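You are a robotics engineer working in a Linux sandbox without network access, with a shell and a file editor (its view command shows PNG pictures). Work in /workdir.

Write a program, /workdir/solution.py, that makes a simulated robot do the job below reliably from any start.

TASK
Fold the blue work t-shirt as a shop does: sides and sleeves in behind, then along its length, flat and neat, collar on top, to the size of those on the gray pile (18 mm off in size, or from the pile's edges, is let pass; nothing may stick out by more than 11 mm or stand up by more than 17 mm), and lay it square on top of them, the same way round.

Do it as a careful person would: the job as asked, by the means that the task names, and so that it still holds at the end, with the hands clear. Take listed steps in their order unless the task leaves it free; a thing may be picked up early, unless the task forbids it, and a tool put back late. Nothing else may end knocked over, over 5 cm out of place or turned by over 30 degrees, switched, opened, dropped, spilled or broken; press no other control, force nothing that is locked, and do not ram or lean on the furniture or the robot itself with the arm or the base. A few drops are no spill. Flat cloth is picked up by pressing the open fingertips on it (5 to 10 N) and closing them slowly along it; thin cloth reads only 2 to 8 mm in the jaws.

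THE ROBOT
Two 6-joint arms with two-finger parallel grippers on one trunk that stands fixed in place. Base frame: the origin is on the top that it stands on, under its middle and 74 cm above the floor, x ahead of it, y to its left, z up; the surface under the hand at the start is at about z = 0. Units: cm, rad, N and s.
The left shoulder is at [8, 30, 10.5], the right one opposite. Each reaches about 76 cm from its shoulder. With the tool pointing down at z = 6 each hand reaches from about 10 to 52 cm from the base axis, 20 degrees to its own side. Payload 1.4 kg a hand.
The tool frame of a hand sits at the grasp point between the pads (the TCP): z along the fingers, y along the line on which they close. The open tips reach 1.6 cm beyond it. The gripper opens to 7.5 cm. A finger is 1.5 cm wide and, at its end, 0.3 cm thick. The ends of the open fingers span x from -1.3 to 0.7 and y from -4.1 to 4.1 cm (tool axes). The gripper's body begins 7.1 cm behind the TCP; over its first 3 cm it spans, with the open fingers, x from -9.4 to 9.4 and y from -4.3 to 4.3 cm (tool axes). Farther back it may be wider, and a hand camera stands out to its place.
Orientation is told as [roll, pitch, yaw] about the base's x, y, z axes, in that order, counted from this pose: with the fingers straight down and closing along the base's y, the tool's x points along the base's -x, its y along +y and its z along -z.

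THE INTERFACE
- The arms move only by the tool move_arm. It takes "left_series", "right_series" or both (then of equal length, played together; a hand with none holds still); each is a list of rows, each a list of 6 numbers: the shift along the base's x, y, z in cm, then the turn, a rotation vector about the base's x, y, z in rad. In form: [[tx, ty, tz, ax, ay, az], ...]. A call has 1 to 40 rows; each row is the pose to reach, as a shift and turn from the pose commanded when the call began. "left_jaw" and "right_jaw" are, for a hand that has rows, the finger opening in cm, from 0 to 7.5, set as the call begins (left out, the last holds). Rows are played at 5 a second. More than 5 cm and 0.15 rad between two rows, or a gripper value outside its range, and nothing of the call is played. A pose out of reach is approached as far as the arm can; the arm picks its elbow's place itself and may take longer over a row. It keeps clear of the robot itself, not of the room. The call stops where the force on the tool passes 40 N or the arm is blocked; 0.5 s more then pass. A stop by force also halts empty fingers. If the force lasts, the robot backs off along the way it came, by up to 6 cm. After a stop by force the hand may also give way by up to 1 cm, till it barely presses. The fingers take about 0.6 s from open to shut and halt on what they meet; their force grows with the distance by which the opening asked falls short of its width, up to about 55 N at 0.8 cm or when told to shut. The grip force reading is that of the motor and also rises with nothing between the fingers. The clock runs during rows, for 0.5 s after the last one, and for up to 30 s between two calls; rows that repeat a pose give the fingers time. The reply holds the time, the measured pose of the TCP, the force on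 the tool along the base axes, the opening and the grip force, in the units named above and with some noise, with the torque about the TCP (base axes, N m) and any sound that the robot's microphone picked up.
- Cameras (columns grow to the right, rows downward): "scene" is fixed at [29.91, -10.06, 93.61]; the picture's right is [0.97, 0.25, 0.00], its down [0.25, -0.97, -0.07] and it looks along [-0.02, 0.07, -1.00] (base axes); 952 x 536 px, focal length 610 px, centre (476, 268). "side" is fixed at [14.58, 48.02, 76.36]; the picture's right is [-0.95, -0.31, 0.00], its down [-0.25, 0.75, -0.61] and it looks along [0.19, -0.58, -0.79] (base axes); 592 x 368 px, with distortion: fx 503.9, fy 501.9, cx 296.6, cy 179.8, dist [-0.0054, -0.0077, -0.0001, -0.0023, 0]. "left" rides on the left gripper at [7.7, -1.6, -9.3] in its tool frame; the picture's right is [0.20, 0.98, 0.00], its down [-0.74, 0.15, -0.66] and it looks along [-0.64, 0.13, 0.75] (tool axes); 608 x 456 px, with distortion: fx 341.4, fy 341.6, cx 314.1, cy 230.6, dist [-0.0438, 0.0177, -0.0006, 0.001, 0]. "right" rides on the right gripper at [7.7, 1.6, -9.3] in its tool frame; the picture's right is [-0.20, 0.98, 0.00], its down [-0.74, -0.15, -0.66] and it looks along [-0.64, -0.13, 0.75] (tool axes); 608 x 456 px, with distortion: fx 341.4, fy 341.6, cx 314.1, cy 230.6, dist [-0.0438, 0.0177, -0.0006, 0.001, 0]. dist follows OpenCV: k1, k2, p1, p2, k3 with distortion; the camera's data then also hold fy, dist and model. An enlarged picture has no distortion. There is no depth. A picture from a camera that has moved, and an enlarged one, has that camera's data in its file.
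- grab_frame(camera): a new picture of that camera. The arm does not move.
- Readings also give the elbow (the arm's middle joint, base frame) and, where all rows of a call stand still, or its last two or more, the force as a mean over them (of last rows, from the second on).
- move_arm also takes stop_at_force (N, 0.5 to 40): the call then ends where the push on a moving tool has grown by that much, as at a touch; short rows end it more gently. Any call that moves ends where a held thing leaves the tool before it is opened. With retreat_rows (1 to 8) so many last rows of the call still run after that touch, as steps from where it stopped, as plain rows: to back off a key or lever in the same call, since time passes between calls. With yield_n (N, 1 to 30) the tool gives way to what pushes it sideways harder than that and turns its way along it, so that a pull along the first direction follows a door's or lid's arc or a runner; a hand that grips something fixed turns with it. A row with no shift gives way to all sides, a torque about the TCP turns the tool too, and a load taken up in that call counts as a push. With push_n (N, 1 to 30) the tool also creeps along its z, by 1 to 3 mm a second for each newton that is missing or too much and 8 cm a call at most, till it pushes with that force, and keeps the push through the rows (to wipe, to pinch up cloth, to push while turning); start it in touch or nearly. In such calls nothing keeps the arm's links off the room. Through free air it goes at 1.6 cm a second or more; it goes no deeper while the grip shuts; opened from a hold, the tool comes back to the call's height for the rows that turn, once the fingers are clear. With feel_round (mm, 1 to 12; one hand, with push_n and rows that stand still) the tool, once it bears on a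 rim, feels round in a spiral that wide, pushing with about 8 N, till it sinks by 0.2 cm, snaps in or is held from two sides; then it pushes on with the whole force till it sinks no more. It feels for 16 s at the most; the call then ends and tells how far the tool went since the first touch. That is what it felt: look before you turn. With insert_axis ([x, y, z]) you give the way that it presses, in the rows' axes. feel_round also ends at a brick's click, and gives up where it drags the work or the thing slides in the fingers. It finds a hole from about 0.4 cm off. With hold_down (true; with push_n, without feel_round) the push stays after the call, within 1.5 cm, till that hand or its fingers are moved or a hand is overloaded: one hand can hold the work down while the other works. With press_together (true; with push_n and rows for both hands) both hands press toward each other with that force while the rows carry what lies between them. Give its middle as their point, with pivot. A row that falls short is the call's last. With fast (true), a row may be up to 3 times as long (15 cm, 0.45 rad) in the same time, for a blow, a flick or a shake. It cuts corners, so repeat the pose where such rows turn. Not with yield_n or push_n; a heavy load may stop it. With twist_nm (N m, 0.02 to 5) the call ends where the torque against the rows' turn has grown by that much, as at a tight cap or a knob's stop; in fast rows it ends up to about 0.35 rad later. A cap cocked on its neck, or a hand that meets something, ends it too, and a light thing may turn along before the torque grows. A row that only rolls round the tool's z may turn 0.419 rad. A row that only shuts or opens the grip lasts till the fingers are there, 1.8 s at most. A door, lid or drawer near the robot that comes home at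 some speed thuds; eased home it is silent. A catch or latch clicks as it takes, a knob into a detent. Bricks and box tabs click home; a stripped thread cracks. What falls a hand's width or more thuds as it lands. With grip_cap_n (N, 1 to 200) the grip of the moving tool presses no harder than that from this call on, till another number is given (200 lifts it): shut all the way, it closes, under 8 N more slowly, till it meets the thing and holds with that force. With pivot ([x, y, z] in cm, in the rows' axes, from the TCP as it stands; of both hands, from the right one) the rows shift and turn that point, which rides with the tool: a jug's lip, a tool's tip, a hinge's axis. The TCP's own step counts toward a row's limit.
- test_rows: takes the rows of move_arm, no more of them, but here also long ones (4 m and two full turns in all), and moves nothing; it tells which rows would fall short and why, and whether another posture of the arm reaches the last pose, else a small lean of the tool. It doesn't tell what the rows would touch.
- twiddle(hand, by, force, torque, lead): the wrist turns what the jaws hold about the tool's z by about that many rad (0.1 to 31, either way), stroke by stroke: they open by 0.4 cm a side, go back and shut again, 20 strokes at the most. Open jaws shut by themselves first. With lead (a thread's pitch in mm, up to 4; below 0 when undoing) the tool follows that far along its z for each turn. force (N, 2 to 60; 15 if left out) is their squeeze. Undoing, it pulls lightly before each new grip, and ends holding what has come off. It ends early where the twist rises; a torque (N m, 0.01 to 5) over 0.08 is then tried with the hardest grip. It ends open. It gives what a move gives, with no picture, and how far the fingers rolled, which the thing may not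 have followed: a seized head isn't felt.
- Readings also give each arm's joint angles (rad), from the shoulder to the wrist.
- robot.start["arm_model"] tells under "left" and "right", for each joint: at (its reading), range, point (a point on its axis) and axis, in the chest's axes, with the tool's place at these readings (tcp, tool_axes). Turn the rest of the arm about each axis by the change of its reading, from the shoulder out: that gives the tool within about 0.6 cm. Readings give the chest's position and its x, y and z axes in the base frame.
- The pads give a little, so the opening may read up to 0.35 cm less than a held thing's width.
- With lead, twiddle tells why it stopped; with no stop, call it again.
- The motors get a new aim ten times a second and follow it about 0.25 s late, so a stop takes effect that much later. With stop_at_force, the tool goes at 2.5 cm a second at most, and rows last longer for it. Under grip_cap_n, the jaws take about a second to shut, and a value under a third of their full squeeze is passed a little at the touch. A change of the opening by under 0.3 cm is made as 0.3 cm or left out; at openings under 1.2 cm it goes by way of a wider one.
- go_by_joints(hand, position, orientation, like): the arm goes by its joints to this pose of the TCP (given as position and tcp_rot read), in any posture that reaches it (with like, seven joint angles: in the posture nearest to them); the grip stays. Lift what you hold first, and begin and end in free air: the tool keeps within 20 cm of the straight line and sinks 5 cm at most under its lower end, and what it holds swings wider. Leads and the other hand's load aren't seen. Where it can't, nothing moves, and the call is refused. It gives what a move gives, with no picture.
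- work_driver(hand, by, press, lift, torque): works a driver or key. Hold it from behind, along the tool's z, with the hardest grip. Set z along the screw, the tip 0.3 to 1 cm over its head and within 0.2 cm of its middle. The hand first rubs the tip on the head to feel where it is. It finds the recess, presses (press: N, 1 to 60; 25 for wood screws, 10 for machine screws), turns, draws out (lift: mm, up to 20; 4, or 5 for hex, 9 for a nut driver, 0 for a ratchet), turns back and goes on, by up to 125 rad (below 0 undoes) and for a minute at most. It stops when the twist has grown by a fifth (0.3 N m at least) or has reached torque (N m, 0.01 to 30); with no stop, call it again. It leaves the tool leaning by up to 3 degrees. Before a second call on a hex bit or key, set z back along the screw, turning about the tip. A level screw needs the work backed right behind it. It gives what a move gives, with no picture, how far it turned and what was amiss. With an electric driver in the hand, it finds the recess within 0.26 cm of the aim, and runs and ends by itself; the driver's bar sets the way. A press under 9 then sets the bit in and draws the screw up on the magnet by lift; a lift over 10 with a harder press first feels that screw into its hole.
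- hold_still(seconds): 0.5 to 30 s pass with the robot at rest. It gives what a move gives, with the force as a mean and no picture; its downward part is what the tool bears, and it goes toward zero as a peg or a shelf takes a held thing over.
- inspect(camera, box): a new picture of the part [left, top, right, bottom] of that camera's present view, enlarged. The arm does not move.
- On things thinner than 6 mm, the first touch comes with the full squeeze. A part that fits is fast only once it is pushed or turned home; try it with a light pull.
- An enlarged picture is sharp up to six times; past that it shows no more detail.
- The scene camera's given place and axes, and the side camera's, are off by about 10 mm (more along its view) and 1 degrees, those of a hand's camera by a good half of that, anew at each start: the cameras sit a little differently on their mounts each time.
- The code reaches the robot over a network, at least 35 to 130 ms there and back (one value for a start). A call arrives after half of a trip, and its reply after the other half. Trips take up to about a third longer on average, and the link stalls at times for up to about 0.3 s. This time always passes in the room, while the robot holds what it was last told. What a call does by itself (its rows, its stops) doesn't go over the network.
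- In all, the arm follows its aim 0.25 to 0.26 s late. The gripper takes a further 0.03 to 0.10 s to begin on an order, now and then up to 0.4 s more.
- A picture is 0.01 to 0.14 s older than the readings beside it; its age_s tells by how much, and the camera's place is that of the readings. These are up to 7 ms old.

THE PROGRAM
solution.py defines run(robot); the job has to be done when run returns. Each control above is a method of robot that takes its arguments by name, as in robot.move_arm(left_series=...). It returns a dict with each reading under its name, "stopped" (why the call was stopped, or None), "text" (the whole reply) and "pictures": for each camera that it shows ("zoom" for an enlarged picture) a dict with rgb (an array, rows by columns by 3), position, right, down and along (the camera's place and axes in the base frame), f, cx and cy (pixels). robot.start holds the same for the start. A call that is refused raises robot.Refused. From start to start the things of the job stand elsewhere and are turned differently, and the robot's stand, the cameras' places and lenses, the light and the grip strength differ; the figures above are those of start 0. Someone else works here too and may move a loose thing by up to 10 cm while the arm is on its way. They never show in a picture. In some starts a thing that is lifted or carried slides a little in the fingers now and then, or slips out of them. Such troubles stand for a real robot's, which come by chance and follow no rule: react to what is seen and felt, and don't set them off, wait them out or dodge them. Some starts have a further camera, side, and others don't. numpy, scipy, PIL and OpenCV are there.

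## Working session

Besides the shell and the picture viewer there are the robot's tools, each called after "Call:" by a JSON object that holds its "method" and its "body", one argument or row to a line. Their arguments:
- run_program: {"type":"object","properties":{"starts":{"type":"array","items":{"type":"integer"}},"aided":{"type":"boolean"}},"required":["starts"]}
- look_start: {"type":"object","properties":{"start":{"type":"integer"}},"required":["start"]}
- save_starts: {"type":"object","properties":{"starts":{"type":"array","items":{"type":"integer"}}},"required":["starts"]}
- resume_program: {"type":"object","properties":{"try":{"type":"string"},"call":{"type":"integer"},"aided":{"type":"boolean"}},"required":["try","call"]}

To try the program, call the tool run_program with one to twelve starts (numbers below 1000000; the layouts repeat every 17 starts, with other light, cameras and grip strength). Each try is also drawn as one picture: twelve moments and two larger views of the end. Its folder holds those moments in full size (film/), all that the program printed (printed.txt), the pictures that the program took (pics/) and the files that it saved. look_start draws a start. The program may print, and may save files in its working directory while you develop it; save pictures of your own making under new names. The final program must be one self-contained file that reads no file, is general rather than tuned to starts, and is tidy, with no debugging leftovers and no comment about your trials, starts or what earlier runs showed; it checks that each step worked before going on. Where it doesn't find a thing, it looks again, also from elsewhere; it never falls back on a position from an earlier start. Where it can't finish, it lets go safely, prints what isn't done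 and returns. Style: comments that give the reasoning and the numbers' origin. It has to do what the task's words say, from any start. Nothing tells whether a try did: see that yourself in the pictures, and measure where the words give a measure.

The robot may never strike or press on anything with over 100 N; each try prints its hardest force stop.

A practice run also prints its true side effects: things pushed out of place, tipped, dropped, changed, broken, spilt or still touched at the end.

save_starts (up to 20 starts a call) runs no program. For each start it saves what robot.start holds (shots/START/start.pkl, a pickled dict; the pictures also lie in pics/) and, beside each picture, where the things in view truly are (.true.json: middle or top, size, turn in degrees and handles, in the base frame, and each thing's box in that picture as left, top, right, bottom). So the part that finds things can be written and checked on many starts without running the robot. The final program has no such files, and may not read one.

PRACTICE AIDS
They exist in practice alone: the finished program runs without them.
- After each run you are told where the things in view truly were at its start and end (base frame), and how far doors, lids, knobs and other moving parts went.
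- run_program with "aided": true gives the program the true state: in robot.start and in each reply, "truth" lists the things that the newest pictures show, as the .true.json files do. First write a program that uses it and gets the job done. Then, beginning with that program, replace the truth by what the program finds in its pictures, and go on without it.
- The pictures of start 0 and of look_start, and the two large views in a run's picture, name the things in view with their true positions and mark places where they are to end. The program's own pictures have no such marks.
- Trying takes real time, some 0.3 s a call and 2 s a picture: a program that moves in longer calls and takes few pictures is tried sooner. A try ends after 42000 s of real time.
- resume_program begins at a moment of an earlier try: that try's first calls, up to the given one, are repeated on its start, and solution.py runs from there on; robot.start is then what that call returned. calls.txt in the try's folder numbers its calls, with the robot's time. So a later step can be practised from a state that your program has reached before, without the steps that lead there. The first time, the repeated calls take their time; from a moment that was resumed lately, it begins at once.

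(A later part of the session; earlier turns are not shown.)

View /tmp/m.png

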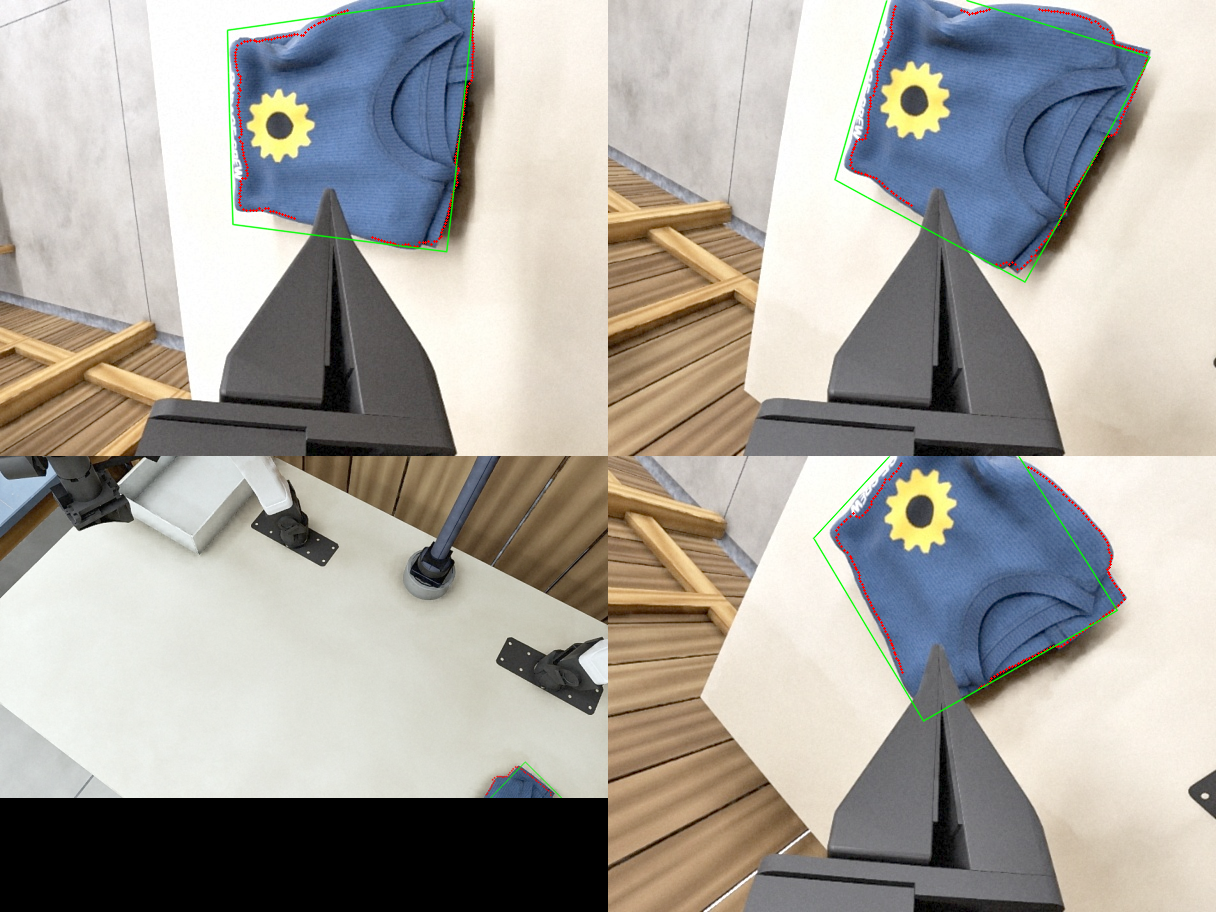

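```bash
cd /workdir; ls; wc -l src/*.py; cat src/5_job.py
```

```text
dev
old
pics
runs
shots
solution.py
src
start0
   83 src/1_base.py
  173 src/2_arm.py
  354 src/3_vision.py
  163 src/4_arms.py
  516 src/5_job.py
 1289 total
# ---------------------------------------------------------------- finding things

def over(pose, points, z, yaw, tilt=0.0, lean=0.0):
    """States for both hands, from places and yaws in the pose's own axes."""
    states = np.zeros((2, 6))
    states[:, :2], states[:, 2] = to_base(pose, points), z
    states[:, 3], states[:, 4], states[:, 5] = pose[2] + np.asarray(yaw), tilt, lean
    return states


def left_only(state):
    return np.array([state, PARKED[0, RIGHT]])


def left_over(pose, point, z, yaw, lean=0.0):
    return left_only(over(pose, point, z, yaw, 0, lean)[LEFT])


def look_from_above(arms, pose):
    """The left camera's view of a whole folded shirt at that pose, from 36 cm, past the shut fingers."""
    away = pose[:2] - FEET[LEFT]
    place = FEET[LEFT] + max(np.linalg.norm(away) - 9, 27) * unit(heading(away))
    state = np.r_[place, 26, heading(away) + rad(100), rad(-28), rad(-23)]
    arms.travel(arms.reachable(left_only(state)), 13, **jaws([LEFT], 0))
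    return arms.look("left")


def observe(arms, find, what, near=None):
    """What find() makes of the scene with the hands out of the way, and that view.

    The scene camera doesn't show all of the table; a thing near a known pose is then seen from above.
    """
    for place in PARKED:
        arms.travel(arms.reachable(place))
        view = arms.look("scene")
        found = find(view)
        if found is not None:
            return found, view
    if near is not None:
        view = look_from_above(arms, near)
        found = find(view)
    if found is None:
        raise GiveUp(what + " is not to be seen")
    return found, view


def survey(arms):
    """Calibrate cameras and hands on the spread shirt."""
    # Each hand's camera looks at its end of the shirt twice, turned by 35 degrees in between,
    # which tells the error of its mount from that of the wrist.
    stops = [([[38, 4], [8, 5]], rad([-115, -65])), ([[42, 0], [10, 0]], rad([-150, -30]))]
    for _ in range(3):
        shirt, view = observe(arms, lambda view: find_blue(view, SHIRT, range(0, 360, 30)), "the spread blue shirt")
        if abs(wrap(shirt[2] - np.pi / 2)) > rad(45):
            raise GiveUp("the shirt doesn't lie with its hem to the left hand and its collar to the right")
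        views = [view]
        for points, yaws in stops:
            arms.travel(arms.reachable(over(shirt, points, 13, yaws)), **jaws(BOTH, 0))
            views += [arms.look(camera) for camera in ("left", "right", "scene")]
        _, mounts, slack, share = calibrate(views, shirt)
        if share > 0.7:
            arms.learn(mounts, slack)
            return
    raise GiveUp("the cameras don't agree on where the shirt lies")


def locate_pile(arms, expected=None):
    """The pile's pose in the scene picture.  If too little of it shows there, the left camera seeks it."""
    arms.travel(arms.reachable(PARKED[1]))
    scene = arms.look("scene")
    pile = find_pile(scene)
    if pile is None and expected is not None:
        pile = pile_near(scene, expected)
    if pile is not None:
        return by_print(scene, pile)
    for place in ([] if expected is None else [expected]) + [[42, 40], [45, 20], [38, 55], [30, 35]]:
        rough = find_pile(look_from_above(arms, np.array(place)))
        if rough is not None:
            pile = pile_near(scene, rough)    # the fixed camera is the more exact one
            return rough if pile is None else pile
    raise GiveUp("the gray pile is not to be seen")


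def approach(arms, find, what, plan, opening, floor):
    """Find the cloth, plan legs on it and bring the hands over their grips; anew if it has been moved."""
    for _ in range(4):
        found, before = observe(arms, find, what)
        legs = plan(found)
        arms.travel(arms.at_height(BOTH, floor + 3, legs[0][0]), **jaws(BOTH, opening))
        hull = cv2.convexHull(blue_outline(before, floor).astype(np.float32))[:, 0]
        now = blue_outline(arms.look("scene"), floor)
        now = now[before.clear(before.sights_to(now, floor))]
        if np.sum(outside(hull, now) > 1.0) < 10:
            return legs
    raise GiveUp(what + " doesn't stay in its place")


def plan_legs(arms, legs, level=False):
    """Settle the legs of one hold together.

    The first row stands for the pinch and the last 3 cm down to it; there both fingers must be level.
    """
    rows = np.concatenate([legs[0][:1] + [0, 0, 3, 0, 0, 0]] + [leg[1:] for leg in legs])
    stiffness = np.tile([3, 1e4, 0.6] if level else [3, 0.3, 0.6], (len(rows), 2, 1))
    stiffness[0] = [10, 1e4, 3]
    rows = settle(rows, stiffness, arms.slack)
    ends = np.cumsum([0] + [len(leg) - 1 for leg in legs])
    return [rows[a:b + 1] for a, b in zip(ends, ends[1:])]


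def plan_slide(arms, hands, z, poses, places, yaws, leans=0.0):
    rows = [over(pose, places, z, yaws, 0, leans) for a, b in zip(poses, poses[1:]) for pose in np.linspace(a, b, 6)]
    return plan_legs(arms, [paced([row if hands == BOTH else left_only(row[LEFT]) for row in rows], 2.0, 0.07)], True)


def slide(arms, hands, z, rows, force):
    """Slide cloth over the table under spread fingertips, which start just above it.

    Cloth grips cloth better than it grips the table, so all layers go along.
    """
    arms.press(hands, z, force)
    here = arms.where()
    for hand in hands:
        give = np.linalg.norm(rows[:, hand, :2] - FEET[hand], axis=1)
        rows[:, hand, 2] = here[hand, 2] - force * give / 225
    arms.play(rows)
    arms.play(arms.steer([arms.at_height(hands, z + 4)], 2.2))


# ---------------------------------------------------------------- the sides

FAR, NEAR = -1, 1         # the sign of each side in the shirt's own axes
ACROSS = (60, 90, 120)    # headings, in degrees, of a shirt that lies across before the robot
# Where the line of a side's fold is pinched, at the hem and at the shoulder.  The fold's roundness
# and its spreading when the strip hangs add the rest of the pile's half width.
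SIDE_GRIPS = np.array([[44.15, 9.3], [3.35, 9.3]])
# Each row: inward and up at the hem, inward and up at the shoulder, degrees of tilt.  The heights
# are what hangs from each hand: 9 cm of side at the hem, 18 cm of sleeve at the shoulder.
SIDE_PATH = np.array([[0, 0.4, 0, 0.4, 0], [1, 3.5, 1.5, 6, 0], [3, 6.5, 5, 12, 0], [6, 9.4, 10, 17.4, 6],
                      [10.9, 9.9, 15.7, 18.2, 15], [9.9, 6.3, 14.7, 16.2, 21], [5.4, 4.9, 7, 12, 30],
                      [1.5, 3.2, 2, 7, 30], [-1.5, 2, -1.5, 2.8, 30], [-3, 1.5, -3, 1.5, 30]])


def with_sides_in(sides):
    """The shirt's outline with those sides folded away."""
    across = np.clip(SHIRT[:, 1], -10 if FAR in sides else -99, 10 if NEAR in sides else 99)
    return np.c_[SHIRT[:, 0], across]


def plan_side(arms, shirt, side, inset):
    """Lift the line of the fold until the side hangs, carry it inward, and lay it back outward.

    The hanging side meets the table on the inner side of the line, so it ends up behind the front.
    """
    grips, path = (SIDE_GRIPS - [0, inset]) * [1, side], SIDE_PATH.copy()
    if side == FAR:    # a hem that lies near the robot is drawn farther out, to leave room for the hand
        path[5:, 0] -= np.clip(31 - to_base(shirt, [48, 0])[0], 0, 10) * np.array([0.1, 0.35, 0.65, 0.9, 1])
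    # The cameras point away from each other, unless the right wrist can't roll that far.
    roll = wrap(shirt[2] - heading(to_base(shirt, grips[RIGHT] + [0, 3]) - FEET[RIGHT]))
    yaws = np.array([-np.pi, -np.pi if roll > rad(118) else 0])
    way, span = [], np.linalg.norm(grips[LEFT] - grips[RIGHT])
    for row in path:
        points = grips - np.outer(row[[0, 2]], [0, side])
        points[LEFT, 0] -= span - np.sqrt(span ** 2 - np.sum((row[:2] - row[2:4]) ** 2))
        way.append(over(shirt, points, row[[1, 3]], yaws, -side * np.cos(yaws) * rad(row[4])))
    return plan_legs(arms, [paced(way[:5], 2.1), paced(way[4:], 2.1)])


def fold_side(arms, side, done):
    before, after = with_sides_in(done), with_sides_in(done + [side])
    for inset in (0, 1):
        up, down = approach(arms, lambda view: find_blue(view, before, ACROSS), "the blue shirt",
                            lambda shirt: plan_side(arms, shirt, side, inset), 4, SHIRT_Z)
        arms.pinch(BOTH, 4, SHIRT_Z, 8.5, EMPTY)
        arms.carry([], down if arms.carry(BOTH, up) else up[::-1])    # if a hand has lost it, it is laid back
        arms.let_go(3.5)
        shirt, view = observe(arms, lambda view: find_blue(view, after, ACROSS, 2.5, 0.4), "the blue shirt")
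        across = to_own(shirt, blue_outline(view, SHIRT_Z))[:, 1]
        edge = max(np.sort(folded * across)[-4] for folded in done + [side])
        if edge < 12.5:
            return
    raise GiveUp("a side or sleeve still shows")


# ---------------------------------------------------------------- strip and pile side by side
# A folded shirt that hangs from one hand falls open, and only the left hand reaches the pile.  So
# the pile is fetched to where both hands reach it, the last fold is laid on it, and it is put back.

LAG = 0.8    # by which the soft joints leave a slid thing short
# The two slides of the strip: its rough heading before, its pose after, and for each hand the place
# on it, the yaw and the lean.  Angles are in degrees.  The poses keep both hands within their reach.
TURNS = [(90, (37, -11, 28), [[17, -5.5], [-14, 5.5]], [-90, -60], [20, 0]),
         (30, (39, -17.5, 4), [[-10, 5], [20, -4]], [-100, 0], [35, 20])]


def turn_strip(arms):
    """Turn the strip to point away from the robot, before the right arm and clear of the pile.

    Cloth ahead of the fingers would wrinkle, so each end is led by the edge that goes first.  The
    hem end leaves the left hand's reach halfway, where the hands change ends.
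    """
    for before, goal, places, yaws, leans in TURNS:
        def plan(strip):
            return plan_slide(arms, BOTH, STRIP_Z, [strip, np.r_[goal[:2], rad(goal[2])]], places, rad(yaws), rad(leans))

        (rows,) = approach(arms, lambda view: find_strip(view, before), "the narrowed shirt", plan, 7.5, STRIP_Z)
        slide(arms, BOTH, STRIP_Z, rows, 6)


def beside(strip, home):
    """The pile's place for the last fold, as straight below home as both hands reach.

    31 cm from the strip's middle, it leaves room for the left hand's camera while that hand pinches.
    """
    angle = rad(-3)
    ahead = np.clip(home[0] + (home[1] - 11) * np.tan((angle + home[2]) / 2), 38, 39.5)
    return np.array([ahead, strip[1] + 31, angle])


def arc(start, end):
    """Poses on the even turn from start to end and on by the lag; and where to lead the pile for it.

    Friction acts on the pile as on a ring of 8.8 cm radius.  So it turns about a pivot at distance
    r when it is led by the point at 8.8 ** 2 / r on the other side of its middle.
    """
    turn, chord = wrap(end[2] - start[2]) + 1e-6, end[:2] - start[:2]
    length = np.linalg.norm(chord) + 1e-6
    shares = np.linspace(0, 1 + LAG / max(length, 2), 7)
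    places = length * np.sin(shares * turn / 2) / np.sin(turn / 2) * unit(heading(chord) + (shares - 1) * turn / 2).T
    lead = np.clip(8.8 ** 2 * turn / length, -6, 6) * unit(heading(chord) - start[2] - (turn + np.pi) / 2)
    return start + np.c_[places.T, shares * turn], lead


def next_stop(pile, target, side, swing=np.inf):
    """The end and the length of the next push on that side (1 is the left), straight away from it.

    A long way is made of two arcs that join smoothly; the first turns up to swing more than its
    half.  The last arc can't mend both place and heading, so it goes by the place while that is far
    and by the heading when it is near.
    """
    chord, ahead = target[:2] - pile[:2], pile[2] - side * np.pi / 2
    length, veer, turn = np.linalg.norm(chord), wrap(heading(chord) - ahead), wrap(target[2] - pile[2])
    if length > 20:
        length, turn = length / 2 / np.cos(turn / 4), turn / 2 + np.clip(2 * veer - turn, -swing, swing)
    else:
        turn += np.clip((2 * veer - turn) * length ** 2 / (length ** 2 + 12 ** 2), -0.25, 0.25)
        length *= np.cos(veer - turn / 2)
    return np.r_[pile[:2] + length * unit(ahead + turn / 2), pile[2] + turn], length


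def push_pile(arms, pile, goal, side):
    """Push the lower shirt by that side, with both fingers just above the table; the rest rides on it."""
    poses, lead = arc(pile, goal)

    def outside_of(pose, gap, z):
        place = [0.6 * lead[0] - 0.5, side * (HALF_SIZE[1] + 0.5 + gap)]
        return left_over(pose, place, z, side * np.pi / 2, rad(-18))

    way = [outside_of(pile, 3.3, 2), outside_of(pile, 2.8, 0.65), *(outside_of(pose, 0, 0.65) for pose in poses),
           outside_of(poses[-1], 2, 1.5), outside_of(poses[-1], 2.8, 6)]
    rows = settle(paced(way, 1.7), [3, 10, 0.6], arms.slack)
    arms.travel(rows[0], 12, **jaws([LEFT], 7.5))
    arms.carry([], rows)


def slide_pile(arms, pile, goal):
    """Slide the pile under the fingertips: in any direction, but not far, since the upper shirt may slip."""
    poses, lead = arc(pile, goal)
    (rows,) = plan_slide(arms, [LEFT], PILE_Z, poses, lead, 0)
    arms.travel(arms.at_height([LEFT], PILE_Z + 4, rows[0]), **jaws([LEFT], 7.5))
    slide(arms, [LEFT], PILE_Z, rows, 8)


def fetch_pile(arms, places):
    """Bring the pile beside the strip.  places holds its home, and gets each later pose added."""
    strip, _ = observe(arms, find_strip, "the narrowed shirt")
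    target = beside(strip, places[0])
    for _ in range(6):
        ahead, aside, turn = places[-1] - target
        if abs(ahead) < 2 and -1.3 < aside < 2.5 and abs(turn) < rad(7):
            return
        if aside > 5:    # a wider swing would take the hand so far out that it couldn't lean its tips in
            places.append(next_stop(places[-1], target, 1, swing=0.4)[0])
            push_pile(arms, places[-2], places[-1], 1)
        else:
            places.append(target)
            slide_pile(arms, places[-2], target)
        places[-1] = locate_pile(arms, places[-1])
    raise GiveUp("the pile doesn't come within reach of both hands")


# ---------------------------------------------------------------- the length

# The hands pinch this far from the strip's middle line: deep enough to hold both folded sides
# shut, and as near to each other as they can come when they lean outward by LEAN degrees.
GRIP, LEAN = 4.3, 31
# Rows of: forward, up, apart, degrees of tilt.  Each half hangs 23.5 cm long, so at 27.5 cm the
# ends just reach the pile's top.  Drawing the hands a little apart keeps the cloth from sagging.
LIFT = np.array([[0, 0.5, 0, 0], [-2, 6, 0, 0], [-5.5, 13, 0.1, 5], [-9, 19, 0.2, 10], [-11, 25, 0.2, 16],
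                 [-11.3, 27.5, 0.2, 16]])
LAY = np.array([[-16.9, 27.5, 0.2, 20], [-15, 26.4, 0.2, 18], [-9.8, 23.7, 0.2, 12], [-1.8, 15.4, 0.2, 5],
                [5, 9.1, 0.2, 0], [7.7, 7.1, 0.3, 0], [9.7, 6.3, 0.4, 0]])
LAY_AIM = np.array([0.3, -0.1, rad(1.5)])    # from the pile's pose; the farther arm gives more
FOLD_AT = 0.3        # below the lettering; this brings the hem level with the collar's points
FOLD_SKEW = 0.0
COLLAR_X = -11.4     # the middle of a folded shirt's back edge
FLARE = np.array([-0.12, 10.3])    # the line of its left side as it is laid; the ends spread while they hang
NEAR_ENOUGH = 0.9    # half of what is let pass


def find_fold_line(view):
    """The pose of the strip's middle, where it is to be folded, or None.

    That is just below the lettering, which tells the weave's direction even where the strip lies
    a little bent.
    """
    strip = find_strip(view)
    if strip is None:
        return None
    letters = lettering(view, strip, 0.8)
    line = shifted(strip, [FOLD_AT - 0.6, 0]) if letters is None else shifted(letters, [FOLD_AT, 0])
    off = sides_off(to_own(line, blue_outline(view, STRIP_Z)), [0, STRIP[:, 1].max()], -6, 6)
    return None if off is None else shifted(line, [0, off[1]]) + [0, 0, FOLD_SKEW]


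def across_strip(pose, path):
    return [over(pose, [[on, GRIP + apart], [on, -GRIP - apart]], z, rad([-90, 90]), rad([tilt, -tilt]), rad(LEAN))
            for on, z, apart, tilt in path]


def follow(arms, pose, path):
    """Carry the fold along the path, slowly, since a swing lets the folded sides fall open."""
    rows = paced([arms.aim, *across_strip(pose, path)], 1.0, 0.12)
    stiffness = np.tile([3, 0.3, 0.6], (len(rows), 2, 1))
    stiffness[0], stiffness[-4:] = 1e4, 3
    arms.carry([], settle(rows, stiffness, arms.slack))


def lift_strip(arms):
    """Lift the strip by its middle until both halves hang free, above the height of the pile."""
    def plan(line):
        return plan_legs(arms, [paced(across_strip(line, LIFT), 2.8, 0.12)])

    for _ in range(3):
        (up,) = approach(arms, find_fold_line, "the narrowed shirt", plan, 7.5, STRIP_Z)
        arms.pinch(BOTH, 7.5, 0.5, 8, 0.3)
        if arms.carry(BOTH, up):
            return
        arms.carry([], up[::-1])
        arms.let_go(4)
    raise GiveUp("the shirt slips from the fingers")


def laid_off(view, pile):
    """How far the shirt lies ahead of its place, to the left of it, and turned; None if it is hidden."""
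    points = to_own(pile, folded_outline(view, pile))
    back = points[(points[:, 0] < -6) & (abs(points[:, 1]) < 7), 0]
    sides = sides_off(points, FLARE, -9, 5)    # the hands hide the rest
    return None if len(back) < 6 or sides is None else np.r_[back.mean() - COLLAR_X, sides[::-1]]


def lay_on_pile(arms, pile):
    """Let the hanging ends meet the pile's back edge, and lay both halves forward from there.

    The ends land as they hang.  So the shirt is looked at before the hands let go, and a miss is
    lifted and laid again.  The hands turn by half of what the sides are askew, as the fold turns too.
    """
    aim = shifted(pile, LAY_AIM[:2]) + [0, 0, LAY_AIM[2]]
    follow(arms, aim, LAY)
    for _ in range(2):
        off = laid_off(arms.look("scene"), pile)
        if off is None or arms.widths().min() < EMPTY or max(abs(off[0]), abs(off[1:]) @ [1, 4]) < NEAR_ENOUGH:
            break
        follow(arms, aim, LAY[::-1])
        off = np.clip(off, [-3, -3, -0.2], [3, 3, 0.2])
        aim = shifted(aim, -off[:2]) - [0, 0, off[2] / 2]
        follow(arms, aim, LAY)
    arms.let_go(4)


# ---------------------------------------------------------------- flat and neat

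# Where the open fingers pat the shirt down (x, y, degrees of yaw): along the fold, which the
# pinches leave standing, and along the sides, which the nudges raise.
FOLD_PATS = [(6, 8, -90), (6, -8, -90), (10, 4, 0), (10, -4, 0), (2.5, 8, -90), (2.5, -8, -90)]
SIDE_PATS = [(-4, 8, -90), (-4, -8, -90), (-1, 4, -90), (-1, -4, -90)]
NUDGES = np.array([-3, -6, -8.5, -11])    # where the sides are nudged in, along the half that has spread
NUDGE_Z = 4.5
SPRING = 1.3                              # by which a nudged side comes back out


def outline_on(view, pile):
    """The outline of the shirt on the pile, in the pile's axes; None unless it shows all round."""
    points = to_own(pile, folded_outline(view, pile))
    return as_polygon(points) if len(np.unique(np.floor(heading(points) / rad(20)))) >= 16 else None


def edges_off(outline):
    """By how much the shirt's back, right, front and left edges stand out beyond the pile's."""
    return np.r_[-outline.min(0), outline.max(0)] - np.tile(HALF_SIZE, 2)


def overhang(outline):
    """By how much the left and the right side stand out beyond the pile's, at each of the NUDGES."""
    near = abs(outline[:, 0] - NUDGES[:, None]) < 1.8
    return np.where(near[..., None], outline[:, 1:] * [1, -1], 0).max(1) - HALF_SIZE[1]


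def nudge_sides(arms, pile, out, depths):
    """Push in what stands out, between the shut hands and just above the pile, as one squares a stack.

    Across from it the other hand stays a little clear, unless that side stands out too.
    """
    wide = out > 0.2
    if not wide.any():
        return
    reaches = HALF_SIZE[1] + np.where(wide, -depths, np.maximum(out, -1) + 0.8)
    places, reaches, apart = NUDGES[wide.any(1)], reaches[wide.any(1)], np.array([14, 14])
    way = [(places[0], apart, 9), *((x, half, NUDGE_Z) for x, reach in zip(places, reaches)
                                    for half in (apart, reach, reach, apart - 1)), (places[-1], apart, 9)]
    way = [over(pile, [[x, left], [x, -right]], z, 0, rad([-4, 4])) for x, (left, right), z in way]
    rows = settle(paced(way, 1.0), [3, 3, 0.6], arms.slack)
    arms.travel(rows[0], **jaws(BOTH, 0))
    arms.carry([], rows)


def pat_flat(arms, pile, pats):
    for x, y, yaw in pats:
        start = settle([left_over(pile, [x, y], 10, rad(yaw))], [3, 1e4, 0.3], arms.slack)[0]
        arms.travel(start, **jaws([LEFT], 7.5))
        arms.press([LEFT], 5.2, 8)
        arms.play(arms.steer([arms.at_height([LEFT], 10)], 2.5))


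def tidy(arms, pile):
    """Square the sides and pat the shirt flat, and return its outline.

    A nudge raises the cloth and a pat spreads it, so they take turns, and the pats come last.
    The last two turns are for a shirt that is still too wide.
    """
    def look():
        return observe(arms, lambda view: outline_on(view, pile), "the shirt on the pile", pile)[0]

    outline, depths = look(), SPRING
    for turn, pats in enumerate([[], FOLD_PATS, SIDE_PATS, SIDE_PATS, SIDE_PATS]):
        out = overhang(outline)
        if turn > 2 and max(out.max(), out.max(0).sum()) < 1.2:
            break
        if turn:    # what still stands out springs back farther
            depths = np.minimum(depths + np.clip(out - 0.2, 0, 1), 3)
        nudge_sides(arms, pile, out, depths)
        pat_flat(arms, pile, pats)
        outline = look()
    return outline


# ---------------------------------------------------------------- the pile's way home

def put_back(arms, pile, home, outline):
    """Push the pile home; the outline of the shirt on top, if there is one, tells where it has got to."""
    def find(view, expected):
        return pile_near(view, expected) if outline is None else find_shape(view, outline, expected)

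    for _ in range(4):
        goal, length = next_stop(pile, home, -1)
        if length < 2:
            break
        push_pile(arms, pile, goal, -1)
        arms.travel(arms.reachable(PARKED[1]), 13)
        pile = find(arms.look("scene"), goal)
        if pile is None:
            pile = find(look_from_above(arms, goal), goal)
        if pile is None:
            return False
    return np.linalg.norm(pile[:2] - home[:2]) < 5 and abs(wrap(pile[2] - home[2])) < rad(30)


# ---------------------------------------------------------------- the job

def fold_onto_pile(arms):
    """Fold the strip in half onto the pile.  Once the pile has been fetched it is put back in any case."""
    turn_strip(arms)
    places, outline = [locate_pile(arms)], None
    try:
        fetch_pile(arms, places)
        lift_strip(arms)
        # The hands hide part of the pile now, so this look only tells whether it has been moved.
        seen = pile_near(arms.look("scene"), places[-1])
        if seen is not None and np.linalg.norm(seen[:2] - places[-1][:2]) > 1.2:
            places.append(seen)
        lay_on_pile(arms, places[-1])
        outline = tidy(arms, places[-1])
    finally:
        if len(places) > 1 and not put_back(arms, places[-1], places[0], outline):
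            raise GiveUp("the pile isn't seen to be back in its place")
    if abs(edges_off(outline)).max() > 1.8:
        raise GiveUp("an edge of the shirt is %.1f cm off the pile's" % abs(edges_off(outline)).max())


def run(robot):
    arms = Arms(robot)
    to_do = "folding the shirt and laying it square on the pile"
    try:
        survey(arms)
        fold_side(arms, FAR, [])
        fold_side(arms, NEAR, [FAR])
        to_do = "folding the shirt along its length, square onto the pile"
        fold_onto_pile(arms)
        print("Done: the folded shirt lies on the pile.")
    except (GiveUp, robot.Refused) as reason:
        print("Not done: %s (%s)." % (to_do, reason))
    try:
        arms.set_jaws(BOTH, 5)
        arms.travel(arms.reachable(PARKED[1]), 14)
    except (GiveUp, robot.Refused) as reason:
        print("The hands are open but not parked (%s)." % reason)
```

```bash
cd /workdir; cat src/1_base.py src/2_arm.py src/4_arms.py
```

```text
"""Fold the blue t-shirt as a shop does, and lay it square on the gray pile.

1. The cameras and hands are calibrated on the spread shirt's outline.
2. Each side, with its sleeve, is folded in behind, which leaves a strip.
3. The strip is turned to point away from the robot, and the pile is slid beside it.
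4. The strip is lifted by its middle and laid on the pile, collar on top, and patted flat.
5. The pile is pushed back to where it was.

Lengths are in cm and angles in rad, in the base frame, unless told otherwise.
"""
import cv2
import numpy as np
from scipy.linalg import block_diag
from scipy.ndimage import map_coordinates
from scipy.spatial.transform import Rotation

HANDS = ("left", "right")
LEFT, RIGHT = 0, 1
rad = np.radians


class GiveUp(Exception):
    """The job cannot go on; the text says why."""


# ---------------------------------------------------------------- plane geometry
# A pose is (x, y, heading).  Its own axes are (along the heading, to the left of it).

def unit(angle):
    return np.stack([np.cos(angle), np.sin(angle)], -1)


def heading(vector):
    return np.arctan2(vector[..., 1], vector[..., 0])


def wrap(angle):
    return (angle + np.pi) % (2 * np.pi) - np.pi


def axes(angle):
    return np.array([unit(angle), unit(angle + np.pi / 2)])


def to_base(pose, points):
    return pose[:2] + np.asarray(points, float) @ axes(pose[2])


def to_own(pose, points):
    return (np.asarray(points, float) - pose[:2]) @ axes(pose[2]).T


def shifted(pose, offset):
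    """The pose, moved along its own axes."""
    return np.r_[to_base(pose, offset), pose[2]]


def outside(polygon, points):
    """Distance of each point from an anticlockwise polygon, negative within it."""
    side = np.roll(polygon, -1, 0) - polygon
    reach = points[:, None] - polygon
    along = np.clip((reach * side).sum(-1) / ((side * side).sum(-1) + 1e-9), 0, 1)
    distance = np.linalg.norm(reach - along[..., None] * side, axis=-1).min(1)
    winding = wrap(np.diff(heading(reach), append=heading(reach[:, :1]))).sum(1)
    return np.where(abs(winding) > np.pi, -distance, distance)


def robust_fit(residuals, spread, widths):
    """Parameters (prior: 0 +- spread) that bring the residuals, in pixels, to zero.

    Each pass ignores what lies well beyond its width, so the fit goes from coarse to fine.
    Neighbouring edge points err together, so six of them count as one.
    """
    spread = np.asarray(spread, float)
    x, eye = np.zeros(len(spread)), np.eye(len(spread))
    for width in widths:
        now = residuals(x * spread)
        slope = np.stack([(residuals((x + 0.01 * e) * spread) - now) * 100 for e in eye], 1)
        weight = 1 / (1 + (now / width) ** 2) ** 2 / width ** 2 / 6
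        x -= np.linalg.solve(slope.T @ (weight[:, None] * slope) + eye, slope.T @ (weight * now) + x)
    return x * spread, residuals(x * spread)


# ---------------------------------------------------------------- the arms
# A hand's state is (x, y, z, yaw, tilt, lean).  x, y, z is the point between the fingertips.
# A pinch raises a ridge of cloth in the direction yaw; the hand's camera is on the other side.
# tilt points the fingers to the left of the ridge, lean points them along it.

TIP = 1.7                                     # shut fingertips beyond the TCP
DOWN = np.diag([-1.0, 1.0, -1.0])             # the tool's axes at roll = pitch = yaw = 0
# Lengths and ranges are those of robot.start["arm_model"].
FEET = np.array([[6.0, 30.0], [6.0, -30.0]])  # the upright first axes
SHOULDER = np.array([2.0, 10.5])              # outward from that axis, and up
UPPER_ARM, FOREARM, FOREARM_CRANK, WRIST_LINK = 26.4, 25.22, 0.2403, 7.4
WRIST = np.array([-4.4, 0.0, -16.5])          # where the last two axes meet, in the tool's axes
# Balls (x, y, z, radius) that cover the right gripper, in its tool's axes; the left is mirrored.
HAND_BALLS = np.array([
    [-4.4, 0, -16.5, 4.2], [-4.4, 0, -12, 3.6], [-5.5, 0, -8.2, 4], [-2, 0, -8.2, 4],  # body
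    [8.6, 1.7, -10.4, 2.2], [3.5, 1, -11, 1.5],                                        # camera
    [-7.3, 3.2, -6.7, 2.3], [-7.3, -3.2, -6.7, 2.3], [-3.6, 3, -4.2, 2.2], [-3.6, -3, -4.2, 2.2],
    [-0.7, 2.5, -1, 1.8], [-0.7, -2.5, -1, 1.8]])                                      # fingers
RADII = np.r_[HAND_BALLS[:, 3], 4.3, [4.5] * 6]  # then the wrist's motor and the two long links
CAMERA_BALL, WRIST_BALLS, ELBOW_BALL = 4, [0, 1, 2, 12], 14
HIDING = RADII + 3 * (np.arange(len(RADII)) == ELBOW_BALL)    # the elbow's housing has wide corners
ELBOW_X = -5.5      # keeps the elbow within the table's back edge, where there is a wall


def tool_axes(state):
    """The tool's x, y and z as columns."""
    (cy, ct, cl), (sy, st, sl) = (np.moveaxis(f(state[..., 3:]), -1, 0) for f in (np.cos, np.sin))
    ridge = np.stack([cy, sy, 0 * cy], -1)
    closing = np.stack([-sy * ct, cy * ct, st], -1)
    down = np.stack([-sy * st, cy * st, -ct], -1)
    cl, sl = cl[..., None], sl[..., None]
    return np.stack([down * sl - ridge * cl, closing, down * cl + ridge * sl], -1)


def slack_turn(hand, tip, frame, slack):
    """Rotation vector from the read to the true hand, about the fingertips.

    slack holds the play of the three wrist joints, whose axes go round with the arm, and then the
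    shift in x and y from the read to the true fingertips of an upright hand.
    """
    out = unit(heading(tip[..., :2] - FEET[hand]))
    side = np.stack([-out[..., 1], out[..., 0], 0 * out[..., 0]], -1)
    fingers = frame[..., 2]
    return slack[0] * np.cross(fingers, side) + slack[1] * side + slack[2] * fingers


def slack_shift(hand, tip, frame, slack):
    """From the read to the true fingertips, for a hand whose true axes are frame.

    The readings suit an upright hand.  As it leans, the play swings its tips about the wrist: on
    levers of 12 cm sideways and 27 cm outward, where its weight adds 0.85 cm for each rad of lean.
    """
    outward = (frame[..., :2, 2] * unit(heading(tip[..., :2] - FEET[hand]))).sum(-1, keepdims=True)
    swing = np.cross(slack_turn(hand, tip, frame, slack[:3] * [12, 27, 0]), frame[..., 2] - DOWN[2])
    return np.r_[slack[3:], 0] + swing - np.maximum(outward, 0) * [0, 0, 0.85]


def command(hand, state, slack):
    """TCP and axes to ask for, so that the hand truly takes the state."""
    tip, frame = state[..., :3], tool_axes(state)
    turn = Rotation.from_rotvec(-slack_turn(hand, tip, frame, slack).reshape(-1, 3))
    asked = turn.as_matrix().reshape(frame.shape) @ frame
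    return tip - slack_shift(hand, tip, frame, slack) - TIP * asked[..., 2], asked


def arm_shape(hand, state, slack):
    """Margins to the joints' ends (rad, or dm of reach), the balls, and points up the upper arm."""
    tcp, frame = command(hand, state, slack)
    wrist = tcp + frame @ WRIST
    away = wrist[..., :2] - FEET[hand]
    out, across = unit(heading(away)), unit(heading(away) + np.pi / 2)
    outward, sideways = ((d[..., None] * frame[..., :2, :]).sum(-2) for d in (out, across))
    pitch = np.arctan2(outward[..., 2], -frame[..., 2, 2])
    roll = np.arctan2(sideways[..., 0], sideways[..., 1])

    # Shoulder, elbow and wrist bend in one upright plane: (outward, up) from the shoulder.
    hub = np.stack([np.linalg.norm(away, axis=-1), wrist[..., 2]], -1) - SHOULDER
    bend = hub + WRIST_LINK * unit(np.pi / 2 + pitch)
    spare = UPPER_ARM + FOREARM - np.linalg.norm(bend, axis=-1)
    span = UPPER_ARM + FOREARM - np.maximum(spare, 1e-6)

    def corner(a, b, opposite):
        return np.arccos(np.clip((a * a + b * b - opposite ** 2) / (2 * a * b), -1, 1))

    def in_room(points):
        points = np.stack(points, -2) + SHOULDER
        return np.concatenate([FEET[hand] + points[..., :1] * out[..., None, :], points[..., 1:]], -1)

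    upper = heading(bend) + corner(UPPER_ARM, span, FOREARM)
    fore = upper - np.pi + corner(UPPER_ARM, FOREARM, span) - FOREARM_CRANK
    elbow = UPPER_ARM * unit(upper)
    crank = elbow + FOREARM * np.sin(FOREARM_CRANK) * unit(fore + np.pi / 2)
    gripper = HAND_BALLS[:, :3] * [1, 2 * hand - 1, 1] - [0, 0, TIP]
    balls = np.concatenate([
        state[..., None, :3] + gripper @ np.swapaxes(tool_axes(state), -1, -2),
        in_room([hub + 7.3 * unit(pitch), 0.7 * elbow, elbow]
                + [crank + k * (bend - crank) for k in (0.25, 0.5, 0.75, 1)])], -2)
    joints = [spare / 10, 1.535 - abs(np.pi / 2 - pitch + fore), 2.055 - abs(roll),
              (in_room([elbow, crank])[..., 0].min(-1) - ELBOW_X) / 20]
    return joints, balls, in_room([0 * elbow - [2, 6]] + [k * elbow for k in np.linspace(0, 1, 7)])


def distances(a, b):
    squares = (a * a).sum(-1)[..., None] + (b * b).sum(-1)[..., None, :] - 2 * a @ np.swapaxes(b, -1, -2)
    return np.sqrt(np.maximum(squares, 0))


def margins(states, slack):
    """How far states (..., both hands, 6) are from each limit; 0.05 is about 3 degrees or 1 cm.

    The robot ends a call where it comes too near itself.  test_rows shows that it wants about
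    7.5 cm between a hand and its own upper arm, 8 cm to the post at the origin, and 15 cm from a
    wrist to the other upper arm.  It doesn't allow for the hands' cameras; the balls do.
    """
    shapes = [arm_shape(hand, states[..., hand, :], slack[hand]) for hand in (LEFT, RIGHT)]
    found, count = [], len(HAND_BALLS)
    for hand, (joints, balls, upper_arm) in enumerate(shapes):
        under = np.minimum(states[..., hand, 2], 6)
        found += joints + [
            ((distances(balls[..., :count, :], upper_arm).min(-1) - RADII[:count]).min(-1) - 7.5) / 20,
            ((np.linalg.norm(balls[..., :2], axis=-1) - RADII).min(-1) - 8) / 20,
            (distances(balls[..., WRIST_BALLS, :], shapes[1 - hand][2]).min((-1, -2)) - 15) / 40,
            (balls[..., CAMERA_BALL, 2] - under - 2.5) / 10]
    between = distances(shapes[LEFT][1], shapes[RIGHT][1]) - RADII - RADII[:, None]
    return np.stack(found + [between.min((-1, -2)) / 20], -1)


def settle(rows, stiffness, slack):
    """Change yaw, tilt and lean of the rows (n, both hands, 6) as little as keeps all margins.

    stiffness is the cost of changing each angle.  Changes are also kept smooth from row to row.
    """
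    rows = np.array(rows, float)
    count = len(rows)
    stiffness = np.broadcast_to(stiffness, (count, 2, 3)).ravel()
    steps = np.diff(np.eye(count), axis=0)
    cost = np.kron(steps.T @ steps, np.diag([10.0, 3.0, 20.0] * 2)) + np.diag(stiffness)
    probes = np.zeros((7, 1, 2, 6))
    probes[1:, ..., 3:] = 0.005 * np.eye(6).reshape(6, 1, 2, 3)

    def changed(change):
        return rows + np.concatenate([np.zeros((count, 2, 3)), change.reshape(count, 2, 3)], -1)

    def lack(states, weight):
        return weight * 0.015 * np.logaddexp(0, (0.05 - margins(states, slack)) / 0.015)

    # Gauss-Newton steps, each cut to its best length, with the margins made ever more binding.
    change = np.zeros(6 * count)
    for weight in np.minimum(np.geomspace(1, 100, 16), 15):
        near = lack(changed(change) + probes, weight)
        slope = np.moveaxis((near[1:] - near[0]) / 0.005, 0, -1)
        gradient = np.einsum("nki,nk->ni", slope, near[0]).ravel() + cost @ change
        step = np.linalg.solve(cost + block_diag(*(np.swapaxes(slope, 1, 2) @ slope + 0.1 * np.eye(6))), gradient)
        tries = change - np.outer([0, 0.1, 0.25, 0.5, 1, 1.5], step)
        lacks = lack(np.array([changed(t) for t in tries]), weight)
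        change = tries[np.argmin((lacks ** 2).sum((1, 2)) + ((tries @ cost) * tries).sum(1))]
    return changed(change)


def paced(way, step, turn=0.085):
    """Rows through the way's states, about step cm or turn rad apart, eased at both ends."""
    way = np.asarray(way, float)
    legs = np.diff(way, axis=0)
    lengths = np.maximum(np.linalg.norm(legs[..., :3], axis=-1) / step,
                         np.linalg.norm(legs[..., 3:], axis=-1) / turn).max(1)
    marks = np.r_[0, np.cumsum(lengths + 1e-6)]
    shares = np.ones(int(np.ceil(marks[-1])) + (marks[-1] > 1))
    shares[[0, -1]] = 0.5
    at = np.r_[0, np.cumsum(shares)] / shares.sum() * marks[-1]
    columns = [np.interp(at, marks, column) for column in way.reshape(len(way), -1).T]
    return np.stack(columns, 1).reshape(-1, 2, 6)


# ---------------------------------------------------------------- moving

BOTH = [LEFT, RIGHT]
# Two places beside the work, from which the hands hide none of it.
PARKED = np.array([[[24, 52, 14, rad(30), 0, 0], [29, -48, 12, rad(10), 0, 0]],
                   [[17, 57, 14, rad(60), 0, 0], [27, -55, 14, rad(-20), 0, 0]]])
EMPTY = 0.12    # a single layer of cloth, doubled by the pinch, reads 0.17 cm


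class Arms:
    """Plays rows of states for both hands, and takes pictures."""

    def __init__(self, robot):
        self.robot, self.last = robot, robot.start
        self.sent = [self.read(hand) for hand in BOTH]
        self.learn(np.zeros((3, 6)), np.zeros((2, 5)))

    def learn(self, mounts, slack):
        self.mounts, self.slack = mounts, slack
        self.aim = self.states(self.sent)

    def read(self, hand):
        turn = Rotation.from_euler("xyz", self.last[HANDS[hand] + "_tcp_rot"])
        return np.array(self.last[HANDS[hand] + "_position"]), turn.as_matrix() @ DOWN

    def states(self, poses):
        """The true states that belong to two TCPs with their axes, as the robot counts them."""
        found = []
        for hand, (tcp, frame) in enumerate(poses):
            tip, slack = tcp + TIP * frame[:, 2], self.slack[hand]
            frame = Rotation.from_rotvec(slack_turn(hand, tip, frame, slack)).as_matrix() @ frame
            yaw, tilt, lean = Rotation.from_matrix(frame @ DOWN).as_euler("ZXY") * [1, 1, -1]
            outward = heading(tip[:2] - FEET[hand])
            found.append(np.r_[tip + slack_shift(hand, tip, frame, slack), outward + wrap(yaw - outward), tilt, lean])
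        return np.array(found)

    def where(self):
        return self.states([self.read(hand) for hand in BOTH])

    def widths(self):
        return np.array([self.last[name + "_gripper_width"] for name in HANDS])

    def look(self, camera):
        picture = self.robot.grab_frame(camera=camera)["pictures"][camera]
        balls = [arm_shape(hand, state, self.slack[hand])[1] for hand, state in enumerate(self.where())]
        if camera not in HANDS:
            return View(picture, balls).correct(self.mounts, self.slack)
        hand = HANDS.index(camera)
        tcp, frame = self.read(hand)
        view = View(picture, balls, hand, tcp + TIP * frame[:, 2], frame, self.widths()[hand])
        return view.correct(self.mounts, self.slack)

    def play(self, rows, **options):
        """Go through the rows, the first of which stands for the present aim.  False if cut short."""
        rows = np.concatenate([self.aim[None], rows[1:]])
        # A row may be 5 cm and 0.15 rad long; longer ones are divided.
        frames = tool_axes(rows)
        turns = np.arccos(np.clip(((frames[1:] * frames[:-1]).sum((-1, -2)) - 1) / 2, -1, 1))
        lengths = np.maximum(np.linalg.norm(np.diff(rows[..., :3], axis=0), axis=-1) / 4.7, turns / 0.14)
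        parts = 1 + lengths.max(1).astype(int)
        rows = np.concatenate([np.linspace(a, b, n + 1)[1:] for a, b, n in zip(rows, rows[1:], parts)])
        for call in np.array_split(rows, (len(rows) + 39) // 40):
            series, ends = {}, []
            for hand, (start, start_frame) in enumerate(self.sent):
                tcp, frame = command(hand, call[:, hand], self.slack[hand])
                turn = Rotation.from_matrix(frame @ start_frame.T).as_rotvec()
                series[HANDS[hand] + "_series"] = np.c_[tcp - start, turn].round(5).tolist()
                ends.append((tcp[-1], frame[-1]))
            self.last = self.robot.move_arm(**series, **options)
            self.sent, self.aim = ends, call[-1].copy()
            if self.last["stopped"] or "out of reach" in self.last["text"]:
                self.sent, self.aim = [self.read(hand) for hand in BOTH], self.where()
                return False
        return True

    def go(self, goal, step=4.4, **options):
        count = int(np.linalg.norm((goal - self.aim)[:, :3], axis=1).max() / step) + 2
        return self.play(np.linspace(self.aim, goal, count), **options)

    def at_height(self, hands, z, states=None):
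        states = np.array(self.aim if states is None else states)
        states[hands, 2] = z
        return states

    def reachable(self, states):
        return settle([states], [1, 0.3, 0.3], self.slack)[0]

    def steer(self, way, step):
        """Rows from the present aim along the way, within the arms' limits."""
        rows = paced([self.aim, *way], step)
        stiffness = np.tile([1, 0.3, 0.6], (len(rows), 2, 1))
        stiffness[0] = 1e4
        return settle(rows, stiffness, self.slack)

    def travel(self, goal, height=11, **options):
        """Empty hands go straight up, across at least at that height, and down to the goal."""
        for attempt in range(3):
            start, end = (self.at_height(BOTH, np.maximum(s[:, 2], height), s) for s in (self.aim, goal))
            # If they were in each other's way, one goes after the other.
            first = [np.array([start[LEFT], end[RIGHT]]), np.array([end[LEFT], start[RIGHT]])]
            rows = paced([self.aim, start, *first[:attempt][-1:], end, goal], 4.2, 0.11)
            stiffness = np.full((len(rows), 1, 1), 0.05)
            stiffness[[0, -1]] = 1e4
            self.play(settle(rows, stiffness, self.slack), **options)
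            if abs((self.aim - goal) * [1, 1, 1, 8, 8, 8]).max() < 1:
                return
        raise GiveUp("the hands' way is blocked")

    def set_jaws(self, hands, opening):
        self.go(self.aim, grip_cap_n=40, **jaws(hands, opening))
        for _ in range(3):
            if abs(self.widths()[hands] - opening).max() > 1.6:
                self.go(self.aim)

    def press(self, hands, floor, force):
        """Set the fingertips on cloth that lies at about the height floor, with that force.

        Friction spoils the force readings, so the arm's own give is used: it presses with
        225 / r newtons for each cm that its aim lies too deep, r cm from its first axis.
        """
        self.go(self.at_height(hands, floor - 0.7), step=1.7)
        here = self.where()
        depth = here[:, 2] - force * np.linalg.norm(here[:, :2] - FEET, axis=1) / 225
        self.go(self.at_height(hands, depth[hands]))

    def pinch(self, hands, opening, floor, force, thickness):
        """Pinch up cloth from just above it.  A hand that gets too few layers tries again, harder."""
        for attempt in range(3):
            if attempt:
                self.go(self.at_height(hands, floor + 1))
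                self.set_jaws(hands, min(opening + attempt * 0.75, 7.5))
                self.go(self.at_height(hands, floor + 3))
            self.press(hands, floor, force + 1.5 * attempt)
            self.set_jaws(hands, 0)
            hands = [hand for hand in hands if self.widths()[hand] < thickness]
            if not hands:
                return
        if self.widths()[hands].min() < EMPTY:
            raise GiveUp("the fingers get no hold of the cloth")

    def carry(self, hands, rows):
        """Play the rows from the nearest one on, and go on after a stop while those hands hold cloth."""
        for _ in range(4):
            rows = rows[np.linalg.norm((rows - self.aim)[..., :3], axis=(1, 2)).argmin():]
            done = len(rows) < 2 or self.play(rows)
            if np.any(self.widths()[hands] < EMPTY):
                return False
            if done:
                return True
            rows = rows[1:]
        return False

    def let_go(self, opening):
        """Open both hands and draw the fingers out along their own length."""
        self.set_jaws(BOTH, opening)
        back_off = np.c_[3 * tool_axes(self.aim)[..., 2], np.zeros((2, 3))]
        self.play(self.steer([self.aim - back_off], 3))


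def jaws(hands, opening):
    return {HANDS[hand] + "_jaw": opening for hand in hands}
```

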